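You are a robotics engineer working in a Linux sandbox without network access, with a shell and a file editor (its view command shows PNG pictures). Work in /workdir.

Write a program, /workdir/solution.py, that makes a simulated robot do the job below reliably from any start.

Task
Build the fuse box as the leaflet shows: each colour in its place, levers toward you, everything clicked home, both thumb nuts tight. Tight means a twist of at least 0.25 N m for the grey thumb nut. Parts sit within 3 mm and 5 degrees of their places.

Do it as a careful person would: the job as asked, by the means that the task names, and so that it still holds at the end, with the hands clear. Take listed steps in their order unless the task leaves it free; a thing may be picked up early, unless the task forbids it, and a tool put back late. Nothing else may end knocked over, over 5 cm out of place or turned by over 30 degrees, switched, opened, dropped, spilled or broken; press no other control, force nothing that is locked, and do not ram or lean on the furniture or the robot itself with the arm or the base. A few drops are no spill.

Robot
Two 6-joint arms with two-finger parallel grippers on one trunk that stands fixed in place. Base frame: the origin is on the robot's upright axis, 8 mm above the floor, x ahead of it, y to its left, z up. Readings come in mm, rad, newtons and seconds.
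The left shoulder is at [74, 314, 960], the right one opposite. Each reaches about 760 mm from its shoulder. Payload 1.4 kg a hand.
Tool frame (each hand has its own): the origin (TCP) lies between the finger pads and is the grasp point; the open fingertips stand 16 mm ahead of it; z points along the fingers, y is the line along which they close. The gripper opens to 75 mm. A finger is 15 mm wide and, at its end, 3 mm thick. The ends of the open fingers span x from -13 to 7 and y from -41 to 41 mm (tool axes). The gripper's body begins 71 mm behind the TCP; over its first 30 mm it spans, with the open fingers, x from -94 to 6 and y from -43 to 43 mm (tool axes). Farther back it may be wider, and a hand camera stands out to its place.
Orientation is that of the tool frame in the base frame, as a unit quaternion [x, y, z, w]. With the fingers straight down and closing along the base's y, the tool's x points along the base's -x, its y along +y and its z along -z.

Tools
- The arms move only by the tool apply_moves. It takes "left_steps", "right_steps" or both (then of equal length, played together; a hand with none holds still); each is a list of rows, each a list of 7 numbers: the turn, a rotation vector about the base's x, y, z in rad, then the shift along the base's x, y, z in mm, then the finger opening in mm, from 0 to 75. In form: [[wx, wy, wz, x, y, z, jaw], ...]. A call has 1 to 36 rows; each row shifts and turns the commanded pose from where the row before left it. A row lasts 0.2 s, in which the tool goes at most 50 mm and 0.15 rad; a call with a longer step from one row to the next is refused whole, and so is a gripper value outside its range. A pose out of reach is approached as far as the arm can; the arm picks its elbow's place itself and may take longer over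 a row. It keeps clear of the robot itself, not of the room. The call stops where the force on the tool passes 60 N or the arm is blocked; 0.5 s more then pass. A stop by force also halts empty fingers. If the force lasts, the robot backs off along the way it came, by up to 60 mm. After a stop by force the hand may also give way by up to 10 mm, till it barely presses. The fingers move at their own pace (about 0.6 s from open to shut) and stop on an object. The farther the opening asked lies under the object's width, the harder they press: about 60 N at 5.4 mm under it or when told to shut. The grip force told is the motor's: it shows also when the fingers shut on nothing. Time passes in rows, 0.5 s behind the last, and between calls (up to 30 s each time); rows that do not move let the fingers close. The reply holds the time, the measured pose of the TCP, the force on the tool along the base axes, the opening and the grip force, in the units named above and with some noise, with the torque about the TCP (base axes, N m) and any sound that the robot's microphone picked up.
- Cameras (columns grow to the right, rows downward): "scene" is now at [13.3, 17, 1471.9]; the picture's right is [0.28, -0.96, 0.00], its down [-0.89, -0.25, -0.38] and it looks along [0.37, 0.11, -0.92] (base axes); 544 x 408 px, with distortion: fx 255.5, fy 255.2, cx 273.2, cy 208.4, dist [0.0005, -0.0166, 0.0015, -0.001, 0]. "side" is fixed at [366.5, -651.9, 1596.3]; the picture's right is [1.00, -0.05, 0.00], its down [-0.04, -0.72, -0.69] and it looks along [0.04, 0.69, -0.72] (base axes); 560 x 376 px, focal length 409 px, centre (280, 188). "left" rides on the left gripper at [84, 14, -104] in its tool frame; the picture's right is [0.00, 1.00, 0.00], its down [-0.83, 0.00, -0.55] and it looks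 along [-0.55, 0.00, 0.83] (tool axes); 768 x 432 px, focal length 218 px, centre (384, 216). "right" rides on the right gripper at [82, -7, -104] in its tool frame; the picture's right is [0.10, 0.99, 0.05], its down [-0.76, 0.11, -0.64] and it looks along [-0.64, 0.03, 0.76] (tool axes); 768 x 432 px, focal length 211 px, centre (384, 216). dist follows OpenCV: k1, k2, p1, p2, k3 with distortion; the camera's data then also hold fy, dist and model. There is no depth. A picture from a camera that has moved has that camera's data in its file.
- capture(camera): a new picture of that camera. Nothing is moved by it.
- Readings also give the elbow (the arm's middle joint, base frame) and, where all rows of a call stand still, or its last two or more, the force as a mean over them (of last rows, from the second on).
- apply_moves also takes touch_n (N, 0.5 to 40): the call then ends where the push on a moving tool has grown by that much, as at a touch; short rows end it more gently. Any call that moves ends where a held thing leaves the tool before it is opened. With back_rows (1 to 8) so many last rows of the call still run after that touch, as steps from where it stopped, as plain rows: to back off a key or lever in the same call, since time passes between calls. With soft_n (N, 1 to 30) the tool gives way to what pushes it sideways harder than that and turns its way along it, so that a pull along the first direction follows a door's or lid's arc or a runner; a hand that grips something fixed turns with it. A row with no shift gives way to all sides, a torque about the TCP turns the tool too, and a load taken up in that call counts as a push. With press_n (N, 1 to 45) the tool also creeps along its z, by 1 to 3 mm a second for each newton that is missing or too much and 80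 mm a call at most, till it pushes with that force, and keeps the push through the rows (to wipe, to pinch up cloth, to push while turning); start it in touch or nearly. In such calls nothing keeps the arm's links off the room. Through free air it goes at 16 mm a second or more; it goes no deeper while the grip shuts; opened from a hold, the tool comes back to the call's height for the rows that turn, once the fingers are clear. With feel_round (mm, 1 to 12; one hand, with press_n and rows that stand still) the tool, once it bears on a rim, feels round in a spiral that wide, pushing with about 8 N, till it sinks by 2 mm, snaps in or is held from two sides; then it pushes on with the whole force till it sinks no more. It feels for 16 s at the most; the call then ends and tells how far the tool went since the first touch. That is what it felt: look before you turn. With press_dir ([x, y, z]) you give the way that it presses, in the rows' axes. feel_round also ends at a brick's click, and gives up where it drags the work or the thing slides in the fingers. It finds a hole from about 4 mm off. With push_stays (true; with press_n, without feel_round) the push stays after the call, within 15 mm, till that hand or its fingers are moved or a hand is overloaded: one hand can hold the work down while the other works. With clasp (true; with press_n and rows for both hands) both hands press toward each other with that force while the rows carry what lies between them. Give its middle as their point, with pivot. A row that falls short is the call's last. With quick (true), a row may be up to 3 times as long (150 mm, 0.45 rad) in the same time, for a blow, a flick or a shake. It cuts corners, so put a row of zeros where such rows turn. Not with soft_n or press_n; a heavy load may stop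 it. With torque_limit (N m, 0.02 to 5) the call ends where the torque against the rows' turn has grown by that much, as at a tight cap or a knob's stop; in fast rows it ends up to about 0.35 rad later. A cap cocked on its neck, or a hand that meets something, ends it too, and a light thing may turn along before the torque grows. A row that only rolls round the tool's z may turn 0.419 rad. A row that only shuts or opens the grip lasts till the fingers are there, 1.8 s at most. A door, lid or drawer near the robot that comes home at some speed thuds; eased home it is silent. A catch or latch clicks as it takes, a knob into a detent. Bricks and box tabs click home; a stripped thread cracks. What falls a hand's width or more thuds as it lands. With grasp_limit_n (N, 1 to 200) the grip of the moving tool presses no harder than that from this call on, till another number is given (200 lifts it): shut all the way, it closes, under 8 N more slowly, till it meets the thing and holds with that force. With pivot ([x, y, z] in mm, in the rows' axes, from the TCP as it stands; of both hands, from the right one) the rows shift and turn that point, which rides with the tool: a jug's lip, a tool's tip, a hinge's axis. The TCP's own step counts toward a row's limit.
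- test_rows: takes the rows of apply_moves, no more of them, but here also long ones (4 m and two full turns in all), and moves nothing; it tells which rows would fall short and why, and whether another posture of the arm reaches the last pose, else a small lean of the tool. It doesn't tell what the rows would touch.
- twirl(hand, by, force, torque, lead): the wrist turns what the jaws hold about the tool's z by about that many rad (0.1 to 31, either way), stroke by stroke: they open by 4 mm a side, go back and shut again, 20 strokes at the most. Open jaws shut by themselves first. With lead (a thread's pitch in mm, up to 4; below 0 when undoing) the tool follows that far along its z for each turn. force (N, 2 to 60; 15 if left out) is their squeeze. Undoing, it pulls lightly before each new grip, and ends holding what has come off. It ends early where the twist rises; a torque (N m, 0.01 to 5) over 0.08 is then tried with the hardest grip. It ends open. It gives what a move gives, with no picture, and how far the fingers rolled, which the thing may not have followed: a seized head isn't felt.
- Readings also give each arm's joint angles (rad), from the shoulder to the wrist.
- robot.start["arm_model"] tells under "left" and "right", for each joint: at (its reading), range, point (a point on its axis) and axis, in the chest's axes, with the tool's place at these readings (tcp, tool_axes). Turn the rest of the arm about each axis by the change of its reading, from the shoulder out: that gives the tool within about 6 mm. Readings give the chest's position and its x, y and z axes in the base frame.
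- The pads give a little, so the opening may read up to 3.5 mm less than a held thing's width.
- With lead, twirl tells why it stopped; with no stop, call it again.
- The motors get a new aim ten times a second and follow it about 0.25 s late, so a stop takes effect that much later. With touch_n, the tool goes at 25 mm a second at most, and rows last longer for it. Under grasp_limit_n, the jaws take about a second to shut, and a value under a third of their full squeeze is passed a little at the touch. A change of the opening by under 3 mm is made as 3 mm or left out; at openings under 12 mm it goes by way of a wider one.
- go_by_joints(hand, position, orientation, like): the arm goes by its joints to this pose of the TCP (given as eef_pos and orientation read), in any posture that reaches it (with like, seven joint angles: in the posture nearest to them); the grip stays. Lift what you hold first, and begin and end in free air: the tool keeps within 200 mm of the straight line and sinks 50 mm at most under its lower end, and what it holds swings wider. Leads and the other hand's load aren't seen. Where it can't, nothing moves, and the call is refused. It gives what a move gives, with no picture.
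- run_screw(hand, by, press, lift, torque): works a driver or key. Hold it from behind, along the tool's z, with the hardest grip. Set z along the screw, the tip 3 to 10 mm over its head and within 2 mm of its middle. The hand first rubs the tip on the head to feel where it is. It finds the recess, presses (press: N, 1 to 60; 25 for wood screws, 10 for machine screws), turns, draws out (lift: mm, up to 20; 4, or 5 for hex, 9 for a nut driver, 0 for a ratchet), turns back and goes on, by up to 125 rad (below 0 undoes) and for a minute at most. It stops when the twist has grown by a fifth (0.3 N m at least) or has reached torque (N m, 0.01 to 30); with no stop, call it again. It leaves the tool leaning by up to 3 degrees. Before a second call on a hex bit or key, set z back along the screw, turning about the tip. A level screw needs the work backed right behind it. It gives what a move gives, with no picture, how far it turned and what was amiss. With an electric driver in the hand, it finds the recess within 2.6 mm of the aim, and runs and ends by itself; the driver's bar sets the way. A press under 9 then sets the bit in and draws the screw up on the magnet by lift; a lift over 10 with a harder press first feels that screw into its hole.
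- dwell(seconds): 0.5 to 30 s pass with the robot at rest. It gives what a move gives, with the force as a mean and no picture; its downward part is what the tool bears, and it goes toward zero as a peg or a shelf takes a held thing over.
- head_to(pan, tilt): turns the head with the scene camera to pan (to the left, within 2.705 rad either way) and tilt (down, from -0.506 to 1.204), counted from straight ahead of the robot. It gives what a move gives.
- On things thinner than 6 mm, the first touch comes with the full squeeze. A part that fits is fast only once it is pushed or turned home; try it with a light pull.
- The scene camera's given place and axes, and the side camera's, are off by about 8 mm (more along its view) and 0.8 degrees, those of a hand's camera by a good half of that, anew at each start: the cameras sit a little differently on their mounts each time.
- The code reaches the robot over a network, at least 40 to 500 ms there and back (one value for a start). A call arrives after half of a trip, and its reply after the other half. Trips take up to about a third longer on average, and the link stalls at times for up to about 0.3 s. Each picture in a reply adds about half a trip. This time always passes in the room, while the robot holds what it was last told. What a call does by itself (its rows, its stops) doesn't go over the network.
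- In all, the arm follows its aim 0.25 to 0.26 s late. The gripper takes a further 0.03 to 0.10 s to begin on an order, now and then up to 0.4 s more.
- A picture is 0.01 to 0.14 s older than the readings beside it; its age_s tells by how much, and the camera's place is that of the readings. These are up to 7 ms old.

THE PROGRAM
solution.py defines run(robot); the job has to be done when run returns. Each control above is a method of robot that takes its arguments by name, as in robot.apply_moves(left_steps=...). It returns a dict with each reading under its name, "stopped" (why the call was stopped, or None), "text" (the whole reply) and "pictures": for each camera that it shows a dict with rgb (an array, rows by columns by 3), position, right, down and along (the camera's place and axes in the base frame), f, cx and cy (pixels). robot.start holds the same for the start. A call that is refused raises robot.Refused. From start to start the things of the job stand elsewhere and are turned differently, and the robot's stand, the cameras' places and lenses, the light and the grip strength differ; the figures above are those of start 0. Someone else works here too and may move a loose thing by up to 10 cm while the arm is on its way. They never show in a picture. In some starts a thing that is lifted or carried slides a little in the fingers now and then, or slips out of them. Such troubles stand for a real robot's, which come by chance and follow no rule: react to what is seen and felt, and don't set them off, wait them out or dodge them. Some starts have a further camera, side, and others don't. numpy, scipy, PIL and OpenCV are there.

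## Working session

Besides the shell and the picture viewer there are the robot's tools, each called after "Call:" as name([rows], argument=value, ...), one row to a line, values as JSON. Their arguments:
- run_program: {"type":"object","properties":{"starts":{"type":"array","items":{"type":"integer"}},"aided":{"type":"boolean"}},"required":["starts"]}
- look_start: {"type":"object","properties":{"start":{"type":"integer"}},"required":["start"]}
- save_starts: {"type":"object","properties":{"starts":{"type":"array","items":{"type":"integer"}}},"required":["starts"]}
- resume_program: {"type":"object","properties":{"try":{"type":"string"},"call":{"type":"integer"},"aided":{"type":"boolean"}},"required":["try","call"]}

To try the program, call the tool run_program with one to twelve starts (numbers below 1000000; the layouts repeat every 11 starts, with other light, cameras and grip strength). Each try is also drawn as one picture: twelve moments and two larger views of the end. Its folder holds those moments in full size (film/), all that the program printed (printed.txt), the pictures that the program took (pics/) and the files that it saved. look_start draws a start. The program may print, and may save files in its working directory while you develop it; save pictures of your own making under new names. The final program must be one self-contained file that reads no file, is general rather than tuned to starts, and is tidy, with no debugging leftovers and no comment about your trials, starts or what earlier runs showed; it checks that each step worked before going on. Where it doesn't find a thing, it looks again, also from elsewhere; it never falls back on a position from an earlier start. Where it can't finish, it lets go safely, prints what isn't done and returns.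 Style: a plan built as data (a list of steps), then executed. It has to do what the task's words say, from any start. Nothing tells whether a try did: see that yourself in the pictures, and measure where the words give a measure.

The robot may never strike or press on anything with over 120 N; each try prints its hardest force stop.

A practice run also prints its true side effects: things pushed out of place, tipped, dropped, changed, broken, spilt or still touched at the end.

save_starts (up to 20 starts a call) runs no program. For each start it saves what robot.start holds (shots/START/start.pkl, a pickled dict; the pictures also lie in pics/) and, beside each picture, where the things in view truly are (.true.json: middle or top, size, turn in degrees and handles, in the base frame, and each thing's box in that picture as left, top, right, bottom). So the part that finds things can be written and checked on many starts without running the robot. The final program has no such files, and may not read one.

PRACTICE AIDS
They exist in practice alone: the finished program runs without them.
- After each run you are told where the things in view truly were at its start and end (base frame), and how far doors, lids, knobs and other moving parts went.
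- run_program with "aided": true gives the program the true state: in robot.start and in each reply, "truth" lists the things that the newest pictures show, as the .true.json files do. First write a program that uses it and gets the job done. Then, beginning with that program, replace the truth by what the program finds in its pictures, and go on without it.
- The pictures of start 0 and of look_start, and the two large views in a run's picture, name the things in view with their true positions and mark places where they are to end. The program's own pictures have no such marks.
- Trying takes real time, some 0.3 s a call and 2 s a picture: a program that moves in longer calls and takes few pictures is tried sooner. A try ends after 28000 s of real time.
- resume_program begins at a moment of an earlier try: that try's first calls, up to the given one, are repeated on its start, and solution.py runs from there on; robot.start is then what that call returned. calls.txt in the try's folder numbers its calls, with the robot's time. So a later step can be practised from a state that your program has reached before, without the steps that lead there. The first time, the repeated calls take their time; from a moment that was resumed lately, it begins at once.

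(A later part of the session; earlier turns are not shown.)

```bash
cd /workdir && ls && wc -l src/* && cat dev/mk.sh && cat dev/build.py
```

```text
bak
dev
exp
pics
q
runs
shots
solution.py
src
start0
v
    25 src/a_head.py
   159 src/b_geom.py
    86 src/c2_kinds.py
   132 src/c_models.py
   237 src/d_see.py
    86 src/e_arm.py
   330 src/f_find.py
   364 src/g_world.py
   555 src/h_plan.py
   337 src/i_move.py
   554 src/j_work.py
    52 src/k_job.py
  2917 total
#!/bin/bash
# mk.sh first last svs... : mock in two processes
export OMP_NUM_THREADS=1; a=$1; b=$2; shift; shift
printf '%s\n' "$@" | xargs -P2 -I{} sh -c "timeout 1500 python3 /workdir/dev/runmock.py $a $b {} > /tmp/m_{}.txt 2>&1"
for s in "$@"; do grep -hv -e "^   off" -e "^nut \[" -e "^final" /tmp/m_$s.txt | sed 's/^\[0\] //' | cut -c1-150 | uniq | tail -${N:-20}; done
"""build.py [final] | [exp file] [run start call]"""
import sys, glob, base64
src = ''.join(open(f).read() for f in sorted(glob.glob('/workdir/src/*.py'), key=lambda f: f.replace('_', ' ')))
a = sys.argv[1:]
if a != ['final']:
    for n in ('rec', 'trace', 'ckpt', 'tail'): src += open(f'/workdir/dev/{n}.py').read()
    src += '\n' + open(f'/workdir/exp/{a[0]}.py').read()
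    resume = None
    if len(a) > 1:
        f = glob.glob(f'/workdir/runs/{int(a[1]):03d}_start{a[2]}*/ck{int(a[3]):04d}_*.bin')[0]; print(f)
        resume = (int(a[3]), base64.b64encode(open(f, 'rb').read()))
    src += f'\nRESUME = {resume!r}\n'
compile(src, 'solution.py', 'exec'); open('/workdir/solution.py', 'w').write(src); print(len(src))
```

```bash
cd /workdir && cat src/j_work.py
```

```text
# --------------------------------------------------------------------------------------------
# Handling parts
# --------------------------------------------------------------------------------------------

IN_HAND = np.array([0.8, 0.15, 0.8, 0.7 * DEG, 1.0 * DEG, 0.7 * DEG])    # how a part may shift when it is gripped
LIGHT_PUSH, FIRM_PUSH, HARD_PUSH = 7.0, 18.0, 48.0      # N
SNUG, TIGHT = 0.18, 0.45        # N m
HOLD_POINTS = [(x, -68, 42.9) for x in (-100, -50, 0, 50, 100)]     # on the cover
PATIENCE = 20       # setbacks in one step; after half of them, all is surveyed anew
DITHER = [(0, 0, 0.7), (0, 0, 2.5), (1, 0, -1), (-1, 0, 1), (0, 1, 4), (0, -1, 0), (1.7, 1, -2.5), (-1.7, -1, 2.5),
          (1.7, -1, 0), (-1.7, 1, 0)]       # mm to the right, mm away, and degrees of lean to the right


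class Fitter(Crew):
    def __init__(self, robot):
        super().__init__(robot)
        self.fitted = {}

    def seat(self, step):
        """The place for a step's part, counted from the base or from the fitted part that bears it."""
        place = np.array(step.place) * self.world.scale
        for part, done in self.fitted.items():
            if done.kind == step.on:
                return part.pose @ shift(place - np.array(done.place) * self.world.scale)
        return self.world.base.pose @ shift(place)

    def nearest_hand(self, point):
        free = [hand for hand in self.hands if not self.world.held_by(hand)]
        return min(free, key=lambda hand: np.linalg.norm(point - ROOT[hand.side]))

    def seek(self, parts):
        """Looks for lost parts: where they were last, then all over the table, and at last on other things."""
        world, views = self.world, []
        rounds = [[(self.nearest_hand(p), np.r_[p[:2], world.ground(p)[0]], distance, UP) for distance in (240, 280, 280, 320)]
                  for p in (part.last_place for part in parts) if p is not None]
        rounds += [[(hand, *spot) for spot in self.tour(hand)] for hand in self.hands]
        for spots in rounds:
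            for hand, target, distance, toward in spots:
                self.park(self.other(hand))
                views.append(self.look_at(hand, target, distance, TALLEST, toward=toward, unlike=views))
            self.spot(Search(views, world), parts)
            if any(part.rel is not None for part in parts):
                return
        self.spot(Rummage(views, world), parts)
        world.strayed = [part for part in world.strayed if part not in parts]

    def take(self, hand, part, grasp):
        """Shuts the fingers on a part and makes it the hand's.  The pads centre it and square it up."""
        world, grasps = self.world, grasps_of(part.kind, self.world.scale)
        G, width = grasps.poses[grasp], grasps.widths[grasp]
        self.open(hand, 0, grasp_limit_n=200)
        if not width - 4 < hand.width < width + 2.5:
            missed = f'the fingers shut to {hand.width:.1f} mm, not {width:.1f} mm'
            self.open(hand, max(width, hand.width) + 9)
            if not isinstance(part.parent, Hand):
                world.lose(part)
            raise Setback(missed)
        off = gap(shift(PAD_MIDDLE), inv(hand.pose) @ part.pose @ G @ shift(PAD_MIDDLE)) * [1, 0, 1, 0, 1, 0]
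        pads = hand.pose @ shift(PAD_MIDDLE)
        world.put(part, pads @ twist(off) @ shift(-PAD_MIDDLE) @ inv(G), hand, IN_HAND, pads)
        part.grasp, part.hold, part.grip_width = grasp, G, hand.width

    @contextmanager
    def way_back(self, hand):
        """After a setback, takes the hand back to a little over where it is now."""
        start = self.aimed_pose(hand)
        try:
            yield
        except Setback:
            self.line(hand, raised(start, 8), 10)
            raise

    def pick(self, part, leg):
        world, hand, grasps = self.world, leg.hand, grasps_of(part.kind, self.world.scale)
        self.park(self.other(hand))
        world.put(part, leg.pose, part.parent, spread(1.5, 60 / part.shape.radius, 0.4))
        relief, opening = world.relief(), grasps.askew(part.pose, leg.skew)[1][leg.grasp]

        def tool():
            return off_ground(world, *grasps.askew(part.pose, leg.skew))[leg.grasp]

        hand.jaw = opening
        hand.open_to(opening)
        height = self.clear_above(hand, raised(tool(), 16), relief)[2, 3] - tool()[2, 3]
        self.travel(hand, raised(tool(), height), relief)
        views = [self.examine(hand, part)]
        for side in (1, -1):
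            if part.doubts.max() > -0.3:
                self.go_before(hand, part.centre, 170, toward=side * part.pose[:3, 2] * [1, 1, 0] + 0.7 * UP, unlike=views)
                views.append(self.examine(hand, part))
        if len(views) > 1:
            hand.jaw = opening
            self.travel(hand, raised(tool(), height), relief)
            self.look(hand)
        self.settle(hand, raised(tool(), height - 6), 1.0)
        self.look(hand)
        self.settle(hand, raised(tool(), height - 6), 1.0)
        with self.way_back(hand):
            self.step(hand, (6 - height) * UP, 8)
            self.look(hand)
            if self.settle(hand, tool(), 0.8, tries=3) > 2.5:
                raise Setback(f'the fingers do not get round the {part.kind}')
            if part.centre[2] < world.ground(part.centre)[0] + 4:       # a thin part is taken right at the ground
                self.step(hand, -2.5 * UP, 2)
            self.take(hand, part, leg.grasp)
        self.step(hand, 3 * UP, 3)
        self.line(hand, self.clear_above(hand, self.aimed_pose(hand), world.relief()), 12)
        self.check_grip(hand)
        self.examine(hand, part)

    def drag(self, part, leg):
        """Sets the shut fingertips lightly on a part and slides it along."""
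        world, hand, relief = self.world, leg.hand, self.world.relief()
        self.park(self.other(hand))
        self.open(hand, 0)
        world.put(part, leg.pose, world.board, spread(2, 80 / part.shape.radius, 0.15))
        tip = lowest_tip(leg.tool)
        ahead = unit(apply(leg.way @ leg.tool - leg.tool, tip))

        def tool(height):
            moved = apply(part.pose @ inv(leg.pose) @ leg.tool - leg.tool, tip)
            return shift(moved * [1, 1, 0] + height * UP) @ leg.tool

        self.travel(hand, self.clear_above(hand, tool(16), relief), relief)
        self.examine(hand, part)
        self.line(hand, tool(4), 8)
        self.look(hand)
        self.settle(hand, tool(2), 1.0, [tip], 4)
        loads = [braced(hand.side, hand.aim, share * LIGHT_PUSH * UP, tip) for share in (0, 0.25, 0.5, 0.75, 1, 1, 1)]
        way = self.straight(hand, raised(self.aimed_pose(hand), -2), leg.way @ tool(0), 7)
        loads += [braced(hand.side, aim, LIGHT_PUSH * (UP - 0.3 * ahead), tip) for aim in way]
        self.play(hand, loads, rest=2, slack=30)
        self.play(hand, between(hand.aim, way[-1], 4, 1), slack=30)
        world.put(part, leg.way @ part.pose, world.board, spread(4, 5, 0.1))
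        self.line(hand, self.clear_above(hand, raised(self.aimed_pose(hand), 16), world.relief()), 6)
        self.examine(hand, part)

    def check_grip(self, hand):
        part = self.world.held_by(hand)
        if part and hand.width < min(0.8 + part.grip_width / 4, part.grip_width - 0.8):
            self.world.lose(part)
            raise Setback(f'the {part.kind} has slipped out')

    def check_hold(self, hand, part, *things):
        """Sees how the part sits in the fingers."""
        world, pads = self.world, hand.pose @ shift(PAD_MIDDLE)
        self.check_grip(hand)
        world.loosen(part, IN_HAND * 0.5, pads)
        view = self.look(hand, part, *things)
        if part.shown >= 25 and not part.seen:
            T, support = self.search_for(part, view).swung(part, pads)
            if support > 0.25:
                world.put(part, T, hand, 2 * IN_HAND, pads)
        if note_slide(part):
            raise Setback(f'the {part.kind} has slid in the fingers')

    def let_go(self, hand, part, parent, T):
        """Opens the fingers and lifts them.  The part is expected to come to rest at T."""
        self.open(hand, max(hand.width + 9, 15))
        distance, angle = apart(part.pose, T)
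        self.line(hand, raised(self.aimed_pose(hand), 10), 10)
        self.world.put(part, T, parent, spread(1 + distance / 3, 50 / part.shape.radius + angle / 2))
        self.line(hand, self.clear_above(hand, raised(self.aimed_pose(hand), 5), self.world.relief()), 10)
        self.look(hand, self.world.base, part)

    def lay(self, part, leg):
        world, hand, relief = self.world, part.parent, self.world.relief()
        self.park(self.other(hand))
        self.travel(hand, self.clear_above(hand, leg.pose @ inv(part.rel), relief), relief)
        self.check_hold(hand, part)
        self.settle(hand, raised(leg.pose @ inv(part.rel), 4), 1.5, apply(part.rel, part.shape.corners))
        self.lower(hand, (leg.pose @ inv(part.rel))[2, 3] - 0.7)
        self.ease(hand)
        self.let_go(hand, part, world.board, part.pose)
        for _ in range(4):
            self.open(hand, 0)
            if hand.width < 1.5:
                return
            self.wipe(hand, relief)

    def wipe(self, hand, relief):
        """Levers off what clings to a finger, by setting the fingers on the ground at another slant."""
        tips = self.aimed_pose(hand) @ shift(0, 0, TIP)
        poses = np.array([tips @ turn('y', pitch) @ shift(0, 0, -TIP) for pitch in (-30, 30)])
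        self.open(hand, hand.width + 20)
        self.line(hand, poses[np.argmin(reach_cost(hand, raised(poses, -25)) + relief.cost(poses, hand.width) + poses[:, 2, 2])])
        self.lower(hand, hand.pose[2, 3] - 45)
        self.step(hand, 35 * UP, 8)

    def hand_over(self, part, leg):
        world, giver, taker, grasps = self.world, part.parent, leg.hand, grasps_of(part.kind, self.world.scale)
        G, relief = grasps.poses[leg.grasp], world.relief()
        self.park(taker)
        self.travel(giver, leg.pose @ inv(part.rel), relief)
        self.check_hold(giver, part)
        taker.jaw = grasps.openings[leg.grasp] + 4
        self.travel(taker, part.pose @ G @ shift(0, 0, -60), relief)
        self.examine(taker, part)
        with self.way_back(taker):
            for back, tolerance in ((35, 3), (18, 1.2), (0, 0.8)):
                self.settle(taker, part.pose @ G @ shift(0, 0, -back), tolerance)
                self.look(taker)
            self.look(giver)
            self.settle(taker, part.pose @ G, 0.8)
            self.take(taker, part, leg.grasp)
        self.open(giver, giver.width + 12)
        self.line(giver, self.aimed_pose(giver) @ shift(0, 0, -50), 12)
        self.look(giver)
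        self.park(giver)

    def fit(self, part, leg, step):
        """Puts a held part into its place, lets go of it, and pushes it home if it is not there yet."""
        world, hand, self.clicked = self.world, part.parent, False

        def home():
            return self.clicked if step.snaps else self.in_place(part, step)

        if not self.insert(part, leg, step):
            self.lay(part, Route(world, part).put_down())
            raise Setback(f'the {part.kind} does not go into its place')
        self.ease(hand)
        self.let_go(hand, part, world.base, self.seat(step) @ shift(0, 0, step.thread) @ leg.pose)
        if step.push and not home():
            self.push_home(part, step)
        if not home():
            raise Setback(f'the {part.kind} is not home')

    def insert(self, part, leg, step):
        """Lowers a held part into its place, a little to another side each time, till it goes in."""
        world, hand, relief = self.world, part.parent, self.world.relief()
        aside, middle, pushes = 4 * step.abuts, shift(part.shape.middle), 3 if step.abuts else 1

        def tool(height, x=0.0, y=0.0, lean=0.0):
            return self.seat(step) @ shift(x, y, height) @ middle @ turn('y', lean) @ inv(middle) @ leg.pose @ inv(part.rel)

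        def align(T, tolerance, tries=8):
            return self.settle(hand, T, tolerance, apply(part.rel, part.shape.corners), tries)

        def look():
            for eye in eyes:
                self.look(eye)

        def offsets():
            corners = apply(part.rel, part.shape.corners)
            return apply(hand.pose, corners) - apply(tool(0), corners)

        def height():
            return np.percentile(offsets()[:, 2], 70)

        def sinks():
            self.lower(hand, tool(step.release)[2, 3])
            if height() > step.release + step.proud:
                self.rub(hand, part)
                self.lower(hand, tool(step.release)[2, 3])
            world.loosen(part, IN_HAND, hand.pose @ shift(PAD_MIDDLE))
            look()
            return self.clicked or height() < step.release + 4.5 and np.linalg.norm(offsets().mean(0)[:2]) < 3

        self.park(self.other(hand))
        self.travel(hand, self.clear_above(hand, tool(step.entry, aside), relief), relief)
        self.jog(0.5)
        self.check_hold(hand, part, world.base)
        for level in np.arange(step.entry + 2, height() + 12, 16)[::-1]:
            align(tool(min(level, max(height(), step.entry + 2)), aside), 1.8, 3)
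        for x, y, lean in DITHER:
            eyes = self.watch(hand, part) + [hand]
            for tolerance in (1.0, 0.6):
                look()
                miss = align(tool(step.entry, x + aside / 10, y, lean * step.abuts), tolerance)
            if miss < 3.5 and sinks():
                self.park(self.other(hand))
                force, pushes = min(HARD_PUSH, 4 / abs(leverage(hand.side, hand.arm.q, PAD_MIDDLE)[3:, 2]).max()), pushes - 1
                if not step.snaps or self.clicked or self.press(hand, force, PAD_MIDDLE, step):
                    return True
                if force < 0.9 * HARD_PUSH or not pushes:
                    return True
            self.step(hand, (tool(max(step.entry + 1, height() + 3))[2, 3] - self.aimed_pose(hand)[2, 3]) * UP, 6)
            self.jog(1.0)
            self.check_hold(hand, part, world.base)
        return False

    def jog(self, size):
        """Allows for the box having been pushed a little, and the cover on it within its play."""
        world = self.world
        world.loosen(world.board, spread(0.2 * size, 0.04 * size, 0))
        world.loosen(world.base, spread(size, 0.4 * size, 0.1))
        for part, step in self.fitted.items():
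            if part.kind == 'cover':
                world.fade(part, inv(world.base.pose) @ self.seat(step), 1 - 0.25 * size, spread(1, 0.5, 0.4))

    def in_place(self, part, step):
        """Whether a part is seen to sit in its place, or on the thread over it."""
        middle = shift(part.shape.middle)
        offs = [gap(self.seat(step) @ middle, part.pose @ twin @ middle) for twin in KINDS[part.kind].twins]
        off = min(offs, key=lambda off: np.linalg.norm(off[3:]))
        if step.thread:
            off[2], off[5] = max(off[2] - step.thread - 2, 0), 0
        return part.seen and np.linalg.norm(off[:3]) < 2.5 and np.linalg.norm(off[3:]) < (4.5 + step.thread) * DEG

    def watch(self, hand, part):
        """Brings the other hand's camera to see a held part from the side.  Lists that hand if it gets there."""
        watcher, top = self.other(hand), apply(part.pose, part.shape.high * UP)
        side = unit(np.cross(UP, hand.camera.pose[:3, 3] - hand.pose[:3, 3]))
        try:
            self.go_before(watcher, top, 190, toward=side * np.sign(side @ (ROOT[watcher.side] - top)) + UP)
        except Setback:
            return []
        return [watcher]

    def lower(self, hand, level):
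        """Goes down in short steps till the tool is at a level, or touches something."""
        for _ in range(12):
            if hand.force[2] < TOUCH and hand.pose[2, 3] > level + 0.7:
                self.step(hand, max(level - hand.pose[2, 3], -4) * UP, 2, rest=2)

    def rub(self, hand, part):
        """Circles and twists a part that bears lightly on a rim, so that it finds its way in."""
        start, centre = self.aimed_pose(hand), shift(part.centre)
        sizes, angles = np.sin(np.linspace(0, np.pi, 24)), np.arange(24) * 50 * DEG
        moves = [shift(2.8 * size * np.cos(a), 2.8 * size * np.sin(a), 0) @ turn('z', 1.2 * size * np.sin(0.6 * a))
                 for size, a in zip(sizes, angles)]
        self.play(hand, [self.aim_for(hand, centre @ move @ inv(centre) @ start) for move in moves], rest=2)
        self.jog(0.5)

    def touch(self, hands, thing, points, avoided=None):
        """Sets a hand's shut fingertips on one of some points of a thing, clear of the other hand's `avoided` poses."""
        world, relief, ways = self.world, self.world.relief(), []
        for hand, point in itertools.product(hands, points):
            poses = facing(hand.side, apply(thing.pose, point)) @ LEANS @ shift(0, 0, -TIP)
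            cost = reach_cost(hand, poses) + relief.cost(raised(poses, 5), 0) + 8 * (1 + poses[:, 2, 2]) + abs(poses[:, 2, 1])
            if avoided is not None:
                room = least_gap(arm_balls(hand.side, poses), arm_balls(self.other(hand).side, avoided)).min(1)
                cost += np.where(room > 35, 100 / np.maximum(room, 35), np.inf)
            ways.append((cost.min(), hand, inv(thing.pose) @ poses[np.argmin(cost)]))
        cost, hand, G = min(ways, key=lambda way: way[0])
        if not np.isfinite(cost):
            return None
        self.park(self.other(hand))
        self.open(hand, 0)
        high = self.clear_above(hand, thing.pose @ G, relief)
        height = high[2, 3] - (thing.pose @ G)[2, 3]
        self.travel(hand, high, relief)
        self.look(hand, world.base)
        self.settle(hand, raised(thing.pose @ G, height - 5), 1.0, [[0, 0, TIP]])
        self.step(hand, (5 - height) * UP, 4)
        self.lower(hand, hand.pose[2, 3] - 8)
        return hand

    def push_home(self, part, step):
        """Pushes a part down with shut fingertips."""
        world = self.world
        proud = part.centre[2] - apply(self.seat(step), part.shape.middle)[2]
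        point = apply(inv(part.pose) @ raised(self.seat(step), proud), np.array(step.push) * world.scale)
        hand = self.touch(self.hands, part, [point])
        if hand:
            self.press(hand, HARD_PUSH if step.snaps else FIRM_PUSH, [0, 0, TIP], step)
            self.step(hand, 25 * UP)
            world.put(part, raised(part.pose, -proud), world.base, spread(2, 2))
            self.look(hand, world.base)

    @contextmanager
    def pressing(self, hand, force, point, slant=0.0):
        """Pushes down ever harder, till something snaps home or the force is reached, and later eases off.

        With a `slant`, that share of the push goes toward the left of the box."""
        start, load = hand.aim, np.zeros(3)
        up, out = UP + slant * self.world.base.pose[:3, 0], unit((apply(hand.pose, WRIST) - ROOT[hand.side]) * [1, 1, 0])
        spot = flexed(hand.side, hand.arm.q, hand.force * UP, point)
        try:
            for _ in range(16):
                strayed = (flexed(hand.side, hand.arm.q, hand.force * UP, point) - spot) * [1, 1, 0]
                if self.clicked or hand.force[2] > force - 1.5 or np.linalg.norm(strayed) > 8.5:
                    break
                aside = hand.force - hand.force[2] * up
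                aside -= 0.75 * out * (out @ aside)     # friction shows most along the arm
                load += min(4.5, force - hand.force[2]) * up + 0.6 * (strayed if np.linalg.norm(strayed) > 3.5 else -aside)
                self.play(hand, between(hand.aim, braced(hand.side, start, load, point), 5, 2.5), rest=2)
            yield
        finally:
            self.play(hand, between(hand.aim, start, 8, 4), rest=2)

    def press(self, hand, force, point, step):
        with self.pressing(hand, force, point, 0.06 * step.abuts):
            return self.clicked

    def ease(self, hand):
        for _ in range(5):
            if hand.force[2] > 3:
                self.step(hand, 0.55 * hand.force[2] * UP, 6, rest=2)

    def longest_stroke(self, step, relief, opening):
        """The hand and grasp that turn a nut the farthest in one stroke, and the stroke's headings."""
        found, headings = [], np.arange(540, 0, -7.5)
        for hand, lean in itertools.product(self.hands, range(-20, 56, 5)):
            G = shift(0, 0, 13) @ turn('y', 180 - lean) @ shift(-PAD_MIDDLE)
            poses = self.seat(step) @ np.array([turn('z', heading) for heading in headings]) @ G
            cost = np.maximum(reach_cost(hand, poses), reach_cost(hand, raised(poses, 15))) + relief.cost(poses, opening)
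            for count in range(4, 25):
                worst = np.lib.stride_tricks.sliding_window_view(cost, count).max(1)
                first = np.argmin(worst)
                found.append((worst[first] + 60 / count + abs(lean) / 50, hand, G, headings[first:first + count]))
        cost, *stroke = min(found, key=lambda stroke: stroke[0])
        if not np.isfinite(cost):
            raise Setback('no hand can turn the nut')
        return stroke

    def tighten(self, part, step):
        """Screws a nut down while the other hand holds the box."""
        world, opening = self.world, 2 * part.shape.high[0] + 19
        hand, G, headings = self.longest_stroke(step, world.relief([part]), opening)
        cover = next(thing for thing in self.fitted if thing.kind == 'cover')

        def tool(heading):
            return self.seat(step) @ turn('z', heading) @ G

        stroke = np.array([raised(tool(heading), height) for heading in headings for height in (0, 50)])
        helper = self.touch([self.other(hand)], cover, np.array(HOLD_POINTS) * world.scale, stroke)
        if not helper:
            self.park(self.other(hand))
        with self.pressing(helper, FIRM_PUSH, [0, 0, TIP]) if helper else nullcontext():
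            hand.jaw = opening
            self.travel(hand, self.clear_above(hand, raised(tool(headings[0]), 20), world.relief()), world.relief())
            self.jog(0.5)
            self.look(hand, world.base, part)
            if not self.in_place(part, step):
                world.put(part, part.pose, world.board, spread(1, 3))
                raise Setback('the nut is not on its stud')
            self.settle(hand, raised(tool(headings[0]), 18), 1.5, [PAD_MIDDLE], 3)
            self.line(hand, tool(headings[0]), 8)
            try:
                tight = any(self.turn_nut(hand, part, tool, headings, turned > 8 * 360)
                            for turned in np.arange(0, 11 * 360, np.ptp(headings)))
            finally:
                self.open(hand, opening)
            self.line(hand, self.clear_above(hand, raised(self.aimed_pose(hand), 20), world.relief()), 10)
            self.park(hand)
        if not tight:
            if (part.pose - self.seat(step))[2, 3] > step.thread - 1:
                world.put(part, part.pose, world.board, spread(1, 3))     # it has not caught, and can be lifted off
            raise Setback('the nut does not get tight')

    def turn_nut(self, hand, part, tool, headings, overdue):
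        """One stroke with a grip that slips before the thread is hurt, and a hard one if the nut is snug."""
        opening = hand.jaw

        def swivel(headings):
            self.play(hand, [self.aim_for(hand, tool(heading)) for heading in headings], rest=2)
            return hand.torque[2]

        def grip(force):
            self.world.loosen(part, spread(0.2, 0.3, 3), part.pose)
            self.jog(0.3)
            self.look(hand)
            self.settle(hand, tool(headings[0]), 1.5, [PAD_MIDDLE], 2)
            self.open(hand, 0, grasp_limit_n=force)
            if hand.width < 1.6 * part.shape.high[0]:
                raise Setback('the fingers miss the nut')

        def go_back(last):
            self.open(hand, opening)
            self.play(hand, [self.aim_for(hand, tool(heading)) for heading in headings[headings >= last][::-1]])

        grip(18)
        snug = swivel(headings) > SNUG or overdue
        print('nut', hand.torque, hand.force.round(), hand.width, snug, _fmt(inv(tool(0)) @ part.pose), _fmt(self.world.base.rel))
        go_back(headings[-1])
        if not snug:
            return False
        grip(200)
        twists = [0.0] * 3
        for heading in np.arange(headings[0], headings[-1], -3.0)[1:]:
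            twists.append(swivel([heading]))
            if np.mean(twists[-4:]) >= TIGHT or min(twists[-2:]) >= 1.1 * TIGHT:
                print('final', twists)
                swivel([heading + 3])
                return True
            if len(twists) > 10 and max(twists[-3:]) < SNUG - 0.04:
                break
        print('final', twists)
        go_back(heading)
        return False

    def bring(self, step):
        """Takes a part of the step's kind from where it lies to its place.  Tells whether that has worked."""
        actions = {'drag': self.drag, 'pick': self.pick, 'lay': self.lay, 'pass': self.hand_over,
                   'fit': lambda part, leg: self.fit(part, leg, step)}
        shunned, part, leg, placed, setbacks = [], None, None, False, 0
        for _ in range(6 * PATIENCE):
            try:
                if placed:
                    if step.thread:
                        self.tighten(part, step)
                    self.fitted[part] = step
                    return True
                if setbacks == PATIENCE // 2:
                    shunned, setbacks = [], setbacks + 1
                    self.withdraw()
                    self.survey()
                if leg and leg.then and not note_slide(part):
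                    leg = leg.then
                else:
                    part, leg = self.choose(step, shunned)
                if leg.action == 'pick' and part.kind == step.kind:
                    shunned.append((leg.hand, leg.grasp))
                actions[leg.action](part, leg)
                placed = leg.action == 'fit'
            except Setback as trouble:
                print(f'{step.kind}: {trouble}')
                leg, placed, setbacks = None, placed and part.parent is self.world.base, setbacks + 1
                if setbacks > PATIENCE:
                    break
        return False

    def choose(self, step, shunned):
        """The part that is easiest to bring, or one that is in its way, and its next leg."""
        world, goal = self.world, raised(self.seat(step), step.release)
        for hand in self.hands:
            self.check_grip(hand)
            if part := world.held_by(hand):
                leg = part.kind == step.kind and Route(world, part, goal, shunned).next_leg()
                return part, leg or Route(world, part).put_down()
        wanted = [part for part in world.parts if part.kind == step.kind and part not in self.fitted]
        if all(part.rel is None for part in wanted):
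            self.seek(wanted)
        while world.strayed:        # they might be run into
            self.seek(world.strayed[:1])
        loose = [part for part in world.parts if part.rel is not None and part not in self.fitted]
        wanted = [part for part in wanted if part in loose]
        for part, other in itertools.product(wanted, loose):
            if other.kind == step.hinders and (later := Route(world, other).cost_beside(part, goal)) > 6:
                now, first, leg = first_move(world, other, loose)
                if now + (2 if first is other else now) < later:
                    return first, leg
        for target in (goal, None):     # if no route is seen, it may help to lay the part down anew
            ways = [first_move(world, part, loose, target, shunned) for part in wanted]
            if any(leg for *_, leg in ways):
                return min(ways, key=lambda way: way[0])[1:]
        for part in wanted:
            world.lose(part)
        raise Setback('no way to bring it is found' if wanted else 'it is not in sight')

    def withdraw(self):
        """Lays down what the hands hold, and takes them away from the work."""
        for hand in sorted(self.hands, key=lambda hand: not self.world.held_by(hand)):
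            for _ in range(3):
                with suppress(Setback):
                    self.check_grip(hand)
                    if part := self.world.held_by(hand):
                        self.lay(part, Route(self.world, part).put_down())
            with suppress(Setback):
                self.open(hand, max(hand.width + 9, 15))
                self.park(hand)
```

```bash
cd /workdir && cat src/d_see.py
```

```text
# --------------------------------------------------------------------------------------------
# Drawing models and fitting them to pictures
# --------------------------------------------------------------------------------------------

class View:
    """A picture without distortion and the pose of its camera (x right, y down, z ahead)."""

    def __init__(self, picture):
        rgb = np.asarray(picture['rgb'])
        self.f, self.centre = picture['f'], np.array([picture['cx'], picture['cy']])
        if picture.get('dist') is not None:
            cx, cy = self.centre - 0.5
            given = np.array([[self.f, 0, cx], [0, picture.get('fy', self.f), cy], [0, 0, 1]])
            plain = np.array([[self.f, 0, cx], [0, self.f, cy], [0, 0, 1]])
            rgb = cv2.undistort(rgb, given, np.asarray(picture['dist'], float), None, plain)
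        self.rgb = rgb.astype(np.float32)
        self.palette = np.array(list(PAINTS.values()), np.float32)
        self.size = np.array(rgb.shape[1::-1])
        axes = np.c_[picture['right'], picture['down'], picture['along']]
        self.told = pose(Rotation.from_matrix(axes).as_matrix(), picture['position'])
        self.pose = self.told

    def develop(self, gain, palette):
        self.rgb, self.palette = np.minimum(self.rgb * gain, 255 * gain.min()), palette

    def pixels(self, local):
        return local[..., :2] / np.maximum(local[..., 2:], 1e-3) * self.f + self.centre

    def project(self, points):
        return self.pixels(apply(inv(self.pose), points))

    def shows(self, point):
        local = apply(inv(self.pose), point)
        return local[2] > 30 and (abs(self.pixels(local) - self.centre) < self.size * 0.55).all()

    def on_level(self, pixels, z):
        """Where the rays through these pixels meet the level z."""
        flat = (np.asarray(pixels, float) - self.centre) / self.f
        ray = np.concatenate([flat, np.ones_like(flat[..., :1])], -1) @ self.pose[:3, :3].T
        return self.pose[:3, 3] + ray * (z - self.pose[2, 3]) / np.minimum(ray[..., 2:], -1e-3)

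    def window(self, items, margin):
        """The part of the picture that holds the items, as two corners."""
        local = np.vstack([apply(inv(self.pose) @ T, shape.corners) for shape, T in items])
        pixels = self.pixels(local)
        low = np.clip(np.floor(pixels.min(0) - margin), 0, self.size - 2)
        high = np.clip(np.ceil(pixels.max(0) + margin), low + 2, self.size)
        return low.astype(int), high.astype(int)


class Drawing:
    """Items (shape, pose) as a view would show them: the face seen in each pixel, and colours."""

    def __init__(self, view, items, window=None, fine=2):
        self.view, self.items, self.fine = view, items, fine
        self.low, high = window or (np.zeros(2, int), view.size)
        size = (high - self.low) * fine
        rays = [((self.low[k] + (np.arange(size[k]) + 0.5) / fine - view.centre[k]) / view.f)
                .astype(np.float32) for k in (0, 1)]
        nearness = np.zeros(size[::-1], np.int32)
        base = np.zeros(size[::-1], np.int32)
        self.first = [1]
        for shape, T in items:
            self._draw(shape, inv(view.pose) @ T, rays, nearness, base)
            self.first.append(self.first[-1] + len(shape.planes))
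        self.face, self.nearness = base + (nearness & 31), nearness.view(np.float32)
        self.paint = np.concatenate([[0]] + [shape.paints for shape, _ in items])
        self.rise = np.concatenate([[1]] + [shape.planes[:, :3] @ T[2, :3] for shape, T in items])
        self.rise[self.paint == PAINT['hand']] = 0
        colours = view.palette[self.paint] * (0.58 + np.where(self.rise > 0, 0.42, 0.15) * self.rise)[:, None]
        image = np.take(np.minimum(colours, 255).astype(np.uint8), self.face, axis=0)
        image = cv2.resize(image, tuple(high - self.low), interpolation=cv2.INTER_AREA)
        self.rgb = cv2.GaussianBlur(image.astype(np.float32), (0, 0), 0.6)

    def _draw(self, shape, M, rays, nearness, base):
        """Casts rays at each solid.  The low bits of an inverse depth hold the face's number."""
        local = apply(M, shape.corners)
        pixels = (self.view.pixels(local) - self.low) * self.fine
        starts, size = shape.first_corner[:-1], nearness.shape[::-1]
        lows = np.clip(np.minimum.reduceat(pixels, starts) - 1, 0, size).astype(int)
        highs = np.clip(np.maximum.reduceat(pixels, starts) + 1, 0, size).astype(int)
        normal = shape.planes[:, :3] @ M[:3, :3].T
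        offset = shape.planes[:, 3] - normal @ M[:3, 3]
        slope = (-normal / np.where(abs(offset) < 1e-3, 1e-3, offset)[:, None]).astype(np.float32)
        shown = (highs > lows).all(1) & (np.maximum.reduceat(local[:, 2], starts) > 5)
        for s in np.flatnonzero(shown):
            (u0, v0), (u1, v1), f0 = lows[s], highs[s], shape.first_face[s]
            across, down = rays[0][u0:u1], rays[1][v0:v1, None]
            enter, leave = None, np.float32(0)
            for f in range(f0, shape.first_face[s + 1]):
                level = slope[f, 0] * across + (slope[f, 1] * down + slope[f, 2])
                if offset[f] > 0:
                    level = level.view(np.int32) & ~31 | (f - f0)
                    enter = level if enter is None else np.minimum(enter, level, out=enter)
                else:
                    leave = np.maximum(level, leave, out=level)
            if enter is not None:
                hit = (enter.view(np.float32) > leave) & (enter > nearness[v0:v1, u0:u1])
                np.copyto(nearness[v0:v1, u0:u1], enter, where=hit)
                np.copyto(base[v0:v1, u0:u1], self.first[-1] + f0, where=hit)

    def face_at(self, pixels):
        at = np.clip((pixels - self.low) * self.fine, 0, np.array(self.face.shape[::-1]) - 1).astype(int)
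        return self.face[at[..., 1], at[..., 0]]

    def mask(self, index):
        face = self.face[::self.fine, ::self.fine]
        return (face >= self.first[index]) & (face < self.first[index + 1])


def sample(image, pixels):
    pixels = (pixels - 0.5).astype(np.float32)
    return cv2.remap(image, pixels[..., 0], pixels[..., 1], cv2.INTER_LINEAR, borderMode=cv2.BORDER_REPLICATE)


def slopes(image, pixels, normal, reach):
    """The change of brightness and hue along short lines that cross edges."""
    line = pixels[:, None] + np.arange(-reach - 0.5, reach + 1)[:, None] * normal[:, None]
    along = normal[:, None, ::-1] * [1, -1]
    profile = sum(sample(image, line + k * along) for k in (-1, 0, 1)) / 3
    return np.diff(np.log(profile + 25), axis=1) @ HUE_AXES


HUE_AXES = np.array([[0.58, 0.58, 0.58], [0.9, -0.9, 0], [0.5, 0.5, -1.0]], np.float32).T
TAPER = np.array([0.15, 0.55, 0.9, 1, 0.9, 0.55, 0.15], np.float32)


class Edges:
    """Points on an item's drawn edges, each with the few likeliest places of it in the picture."""

    def __init__(self, drawing, index, reach, spacing=3.0):
        self.view, self.reach = drawing.view, reach
        view = drawing.view
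        shape, T = drawing.items[index]
        M = inv(view.pose) @ T
        local = apply(M, shape.corners)
        facing = shape.planes @ inv(M)[:, 3] > 0
        edges = shape.edges[facing[shape.edges[:, 2:]].any(1)]
        a, b = local[edges[:, 0]], local[edges[:, 1]]
        length = np.linalg.norm(np.cross(b - a, unit(a + b)), axis=1) * view.f / np.maximum((a + b)[:, 2] / 2, 60)
        count = np.maximum(np.round(length / spacing), length > 1.2).astype(int)
        edges = np.repeat(edges, count, axis=0)
        share = (np.arange(len(edges)) - np.repeat(np.cumsum(count) - count, count) + 0.5) / np.repeat(count, count)
        a, b = local[edges[:, 0]], local[edges[:, 1]]
        at = a + share[:, None] * (b - a)
        pixels = view.pixels(at)
        normal = unit(view.pixels(at + 0.01 * unit(b - a)) - pixels)[:, ::-1] * [1, -1]
        sides = [drawing.face_at(pixels + k * 0.6 * normal) - drawing.first[index] for k in (-1, 1)]
        keep = (at[:, 2] > 15) & (pixels > 4).all(1) & (pixels < view.size - 4).all(1) & (sides[0] != sides[1])
        keep &= np.any([side == edges[:, k] for side in sides for k in (2, 3)], axis=0)
        keep = np.flatnonzero(keep)
        if len(keep):
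            drawn = slopes(drawing.rgb, pixels[keep] - drawing.low, normal[keep], 4)
            strength = np.linalg.norm(drawn, axis=2)
            clear = strength[:, 3:6].max(1) > np.maximum(0.05, 0.45 * strength[:, 2:7].max(1))
            keep, drawn = keep[clear], drawn[clear]
        self.ends, self.share = edges[keep, :2], share[keep, None]
        self.points = shape.corners[self.ends[:, 0]] * (1 - self.share) + shape.corners[self.ends[:, 1]] * self.share
        self.normal, self.pixels = normal[keep], pixels[keep]
        self.places = self.trust = np.zeros((0, 3))
        if len(keep):
            self._match(drawn, slopes(view.rgb, self.pixels, self.normal, reach + 4))

    def _match(self, drawn, seen):
        model = drawn[:, 1:-1]
        power = np.einsum('ntc,ntc,t->n', model, model, TAPER)[:, None]

        def likeness(profile):
            parts = np.lib.stride_tricks.sliding_window_view(profile, 7, axis=1)
            energy = np.einsum('ndct,ndct,t->nd', parts, parts, TAPER)
            return np.einsum('ndct,ntc->nd', parts, model * TAPER[:, None]), energy

        def summit(c):
            bend = np.minimum(c[:, :-2] - 2 * c[:, 1:-1] + c[:, 2:], -1e-6)
            return np.clip((c[:, :-2] - c[:, 2:]) / (2 * bend), -0.8, 0.8)

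        c, energy = likeness(seen)
        inner = c[:, 1:-1]
        agree = np.clip(inner / np.sqrt(power * (energy[:, 1:-1] + 0.002)), 0, 1)
        trust = agree ** 3 * np.clip(inner / power / 0.5, 0, 1) * np.clip(inner / np.sqrt(power) / 0.15, 0, 1)
        trust *= (inner >= c[:, :-2]) & (inner > c[:, 2:])
        places = np.arange(inner.shape[1]) - inner.shape[1] // 2 + summit(c) - summit(likeness(drawn)[0])
        best = np.argsort(-trust, axis=1)[:, :max(3, self.reach // 4)]
        self.trust = np.take_along_axis(trust, best, 1)
        self.places = np.take_along_axis(places, best, 1) + (self.pixels * self.normal).sum(1)[:, None]

    def misses(self, T, slack):
        """For a pose of the item: each point's miss, its weight, and its gradient by a twist of the item."""
        M = inv(self.view.pose) @ T
        local = apply(M, self.points)
        depth = np.maximum(local[:, 2:], 5)
        off = self.places - (self.view.pixels(local) * self.normal).sum(1)[:, None]
        odds = self.trust * np.exp(-0.5 * (off / slack) ** 2)
        total = odds.sum(1)
        miss = (odds * off).sum(1) / (total + 1e-9)
        weight = (odds * self.trust).sum(1) / (total + 0.1)
        slope = np.c_[self.normal, -(self.normal * local[:, :2] / depth).sum(1)] * self.view.f / depth @ M[:3, :3]
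        return miss, weight, np.c_[slope, np.cross(self.points, slope)]

    def likeliest(self, T, ways):
        """The twist that fits best, out of those made of up to one step along each of the ways (columns)."""
        rates = (self.misses(T, 1)[2] @ ways).astype(np.float32)
        off = (self.places - (self.pixels * self.normal).sum(1)[:, None]).astype(np.float32)
        some = slice(None, None, len(off) // 250 + 1)
        grid = np.arange(-self.reach - 4, self.reach + 4, 0.5)[:, None, None]
        chance = np.random.default_rng(0)
        steps = chance.uniform(-1, 1, (6000, ways.shape[1])) * chance.uniform(0.3, 1, (6000, 1))
        for slack, size in ((2, 0.08), (1.4, 0.04), (1, 0.02), (0.8, 0)):
            table = (self.trust[some] * np.exp(-0.5 * ((off[some] - grid) / slack) ** 2)).max(2)
            at = np.clip(2 * (steps @ rates[some].T - grid.min()) + 0.5, 0, len(grid) - 1).astype(int)
            best = steps[np.argsort(-np.take_along_axis(table, at, 0).sum(1))[:20]]
            steps = np.vstack([best, np.repeat(best, 40, 0) + chance.normal(size=(800, ways.shape[1])) * size])
        return ways @ best[0]


EDGE_NOISE = 1.2    # px; wide, because neighbouring points of an edge err together


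def adjust(edge_sets, poses, expected, covariance):
    """Twists the poses so that the edges (a list for each pose) fall on their places.

    The twists are a priori as expected, within the covariance.  Returns them, the information
    that the pictures hold on them, and for each pose the share of its edges that were found.
    """
    x, prior = np.zeros(6 * len(poses)), np.linalg.inv(covariance)
    for stage in (1, 0.85, 0.7, 0.55, 0.4, 0.2, 0, 0):
        information, pull, support = np.zeros_like(prior), np.zeros_like(x), np.zeros(len(poses))
        for i, (sets, T) in enumerate(zip(edge_sets, poses)):
            own = slice(6 * i, 6 * i + 6)
            for edges in sets:
                miss, weight, slope = edges.misses(T @ twist(x[own]), 0.7 * (0.85 * edges.reach) ** stage)
                information[own, own] += slope.T @ (slope * weight[:, None]) / EDGE_NOISE ** 2
                pull[own] += slope.T @ (weight * miss) / EDGE_NOISE ** 2
                support[i] += weight.sum() / (sum(len(e.points) for e in sets) + 5)
        x = x + np.linalg.solve(information + prior, pull - prior @ (x - expected))
    return x, information, support
```

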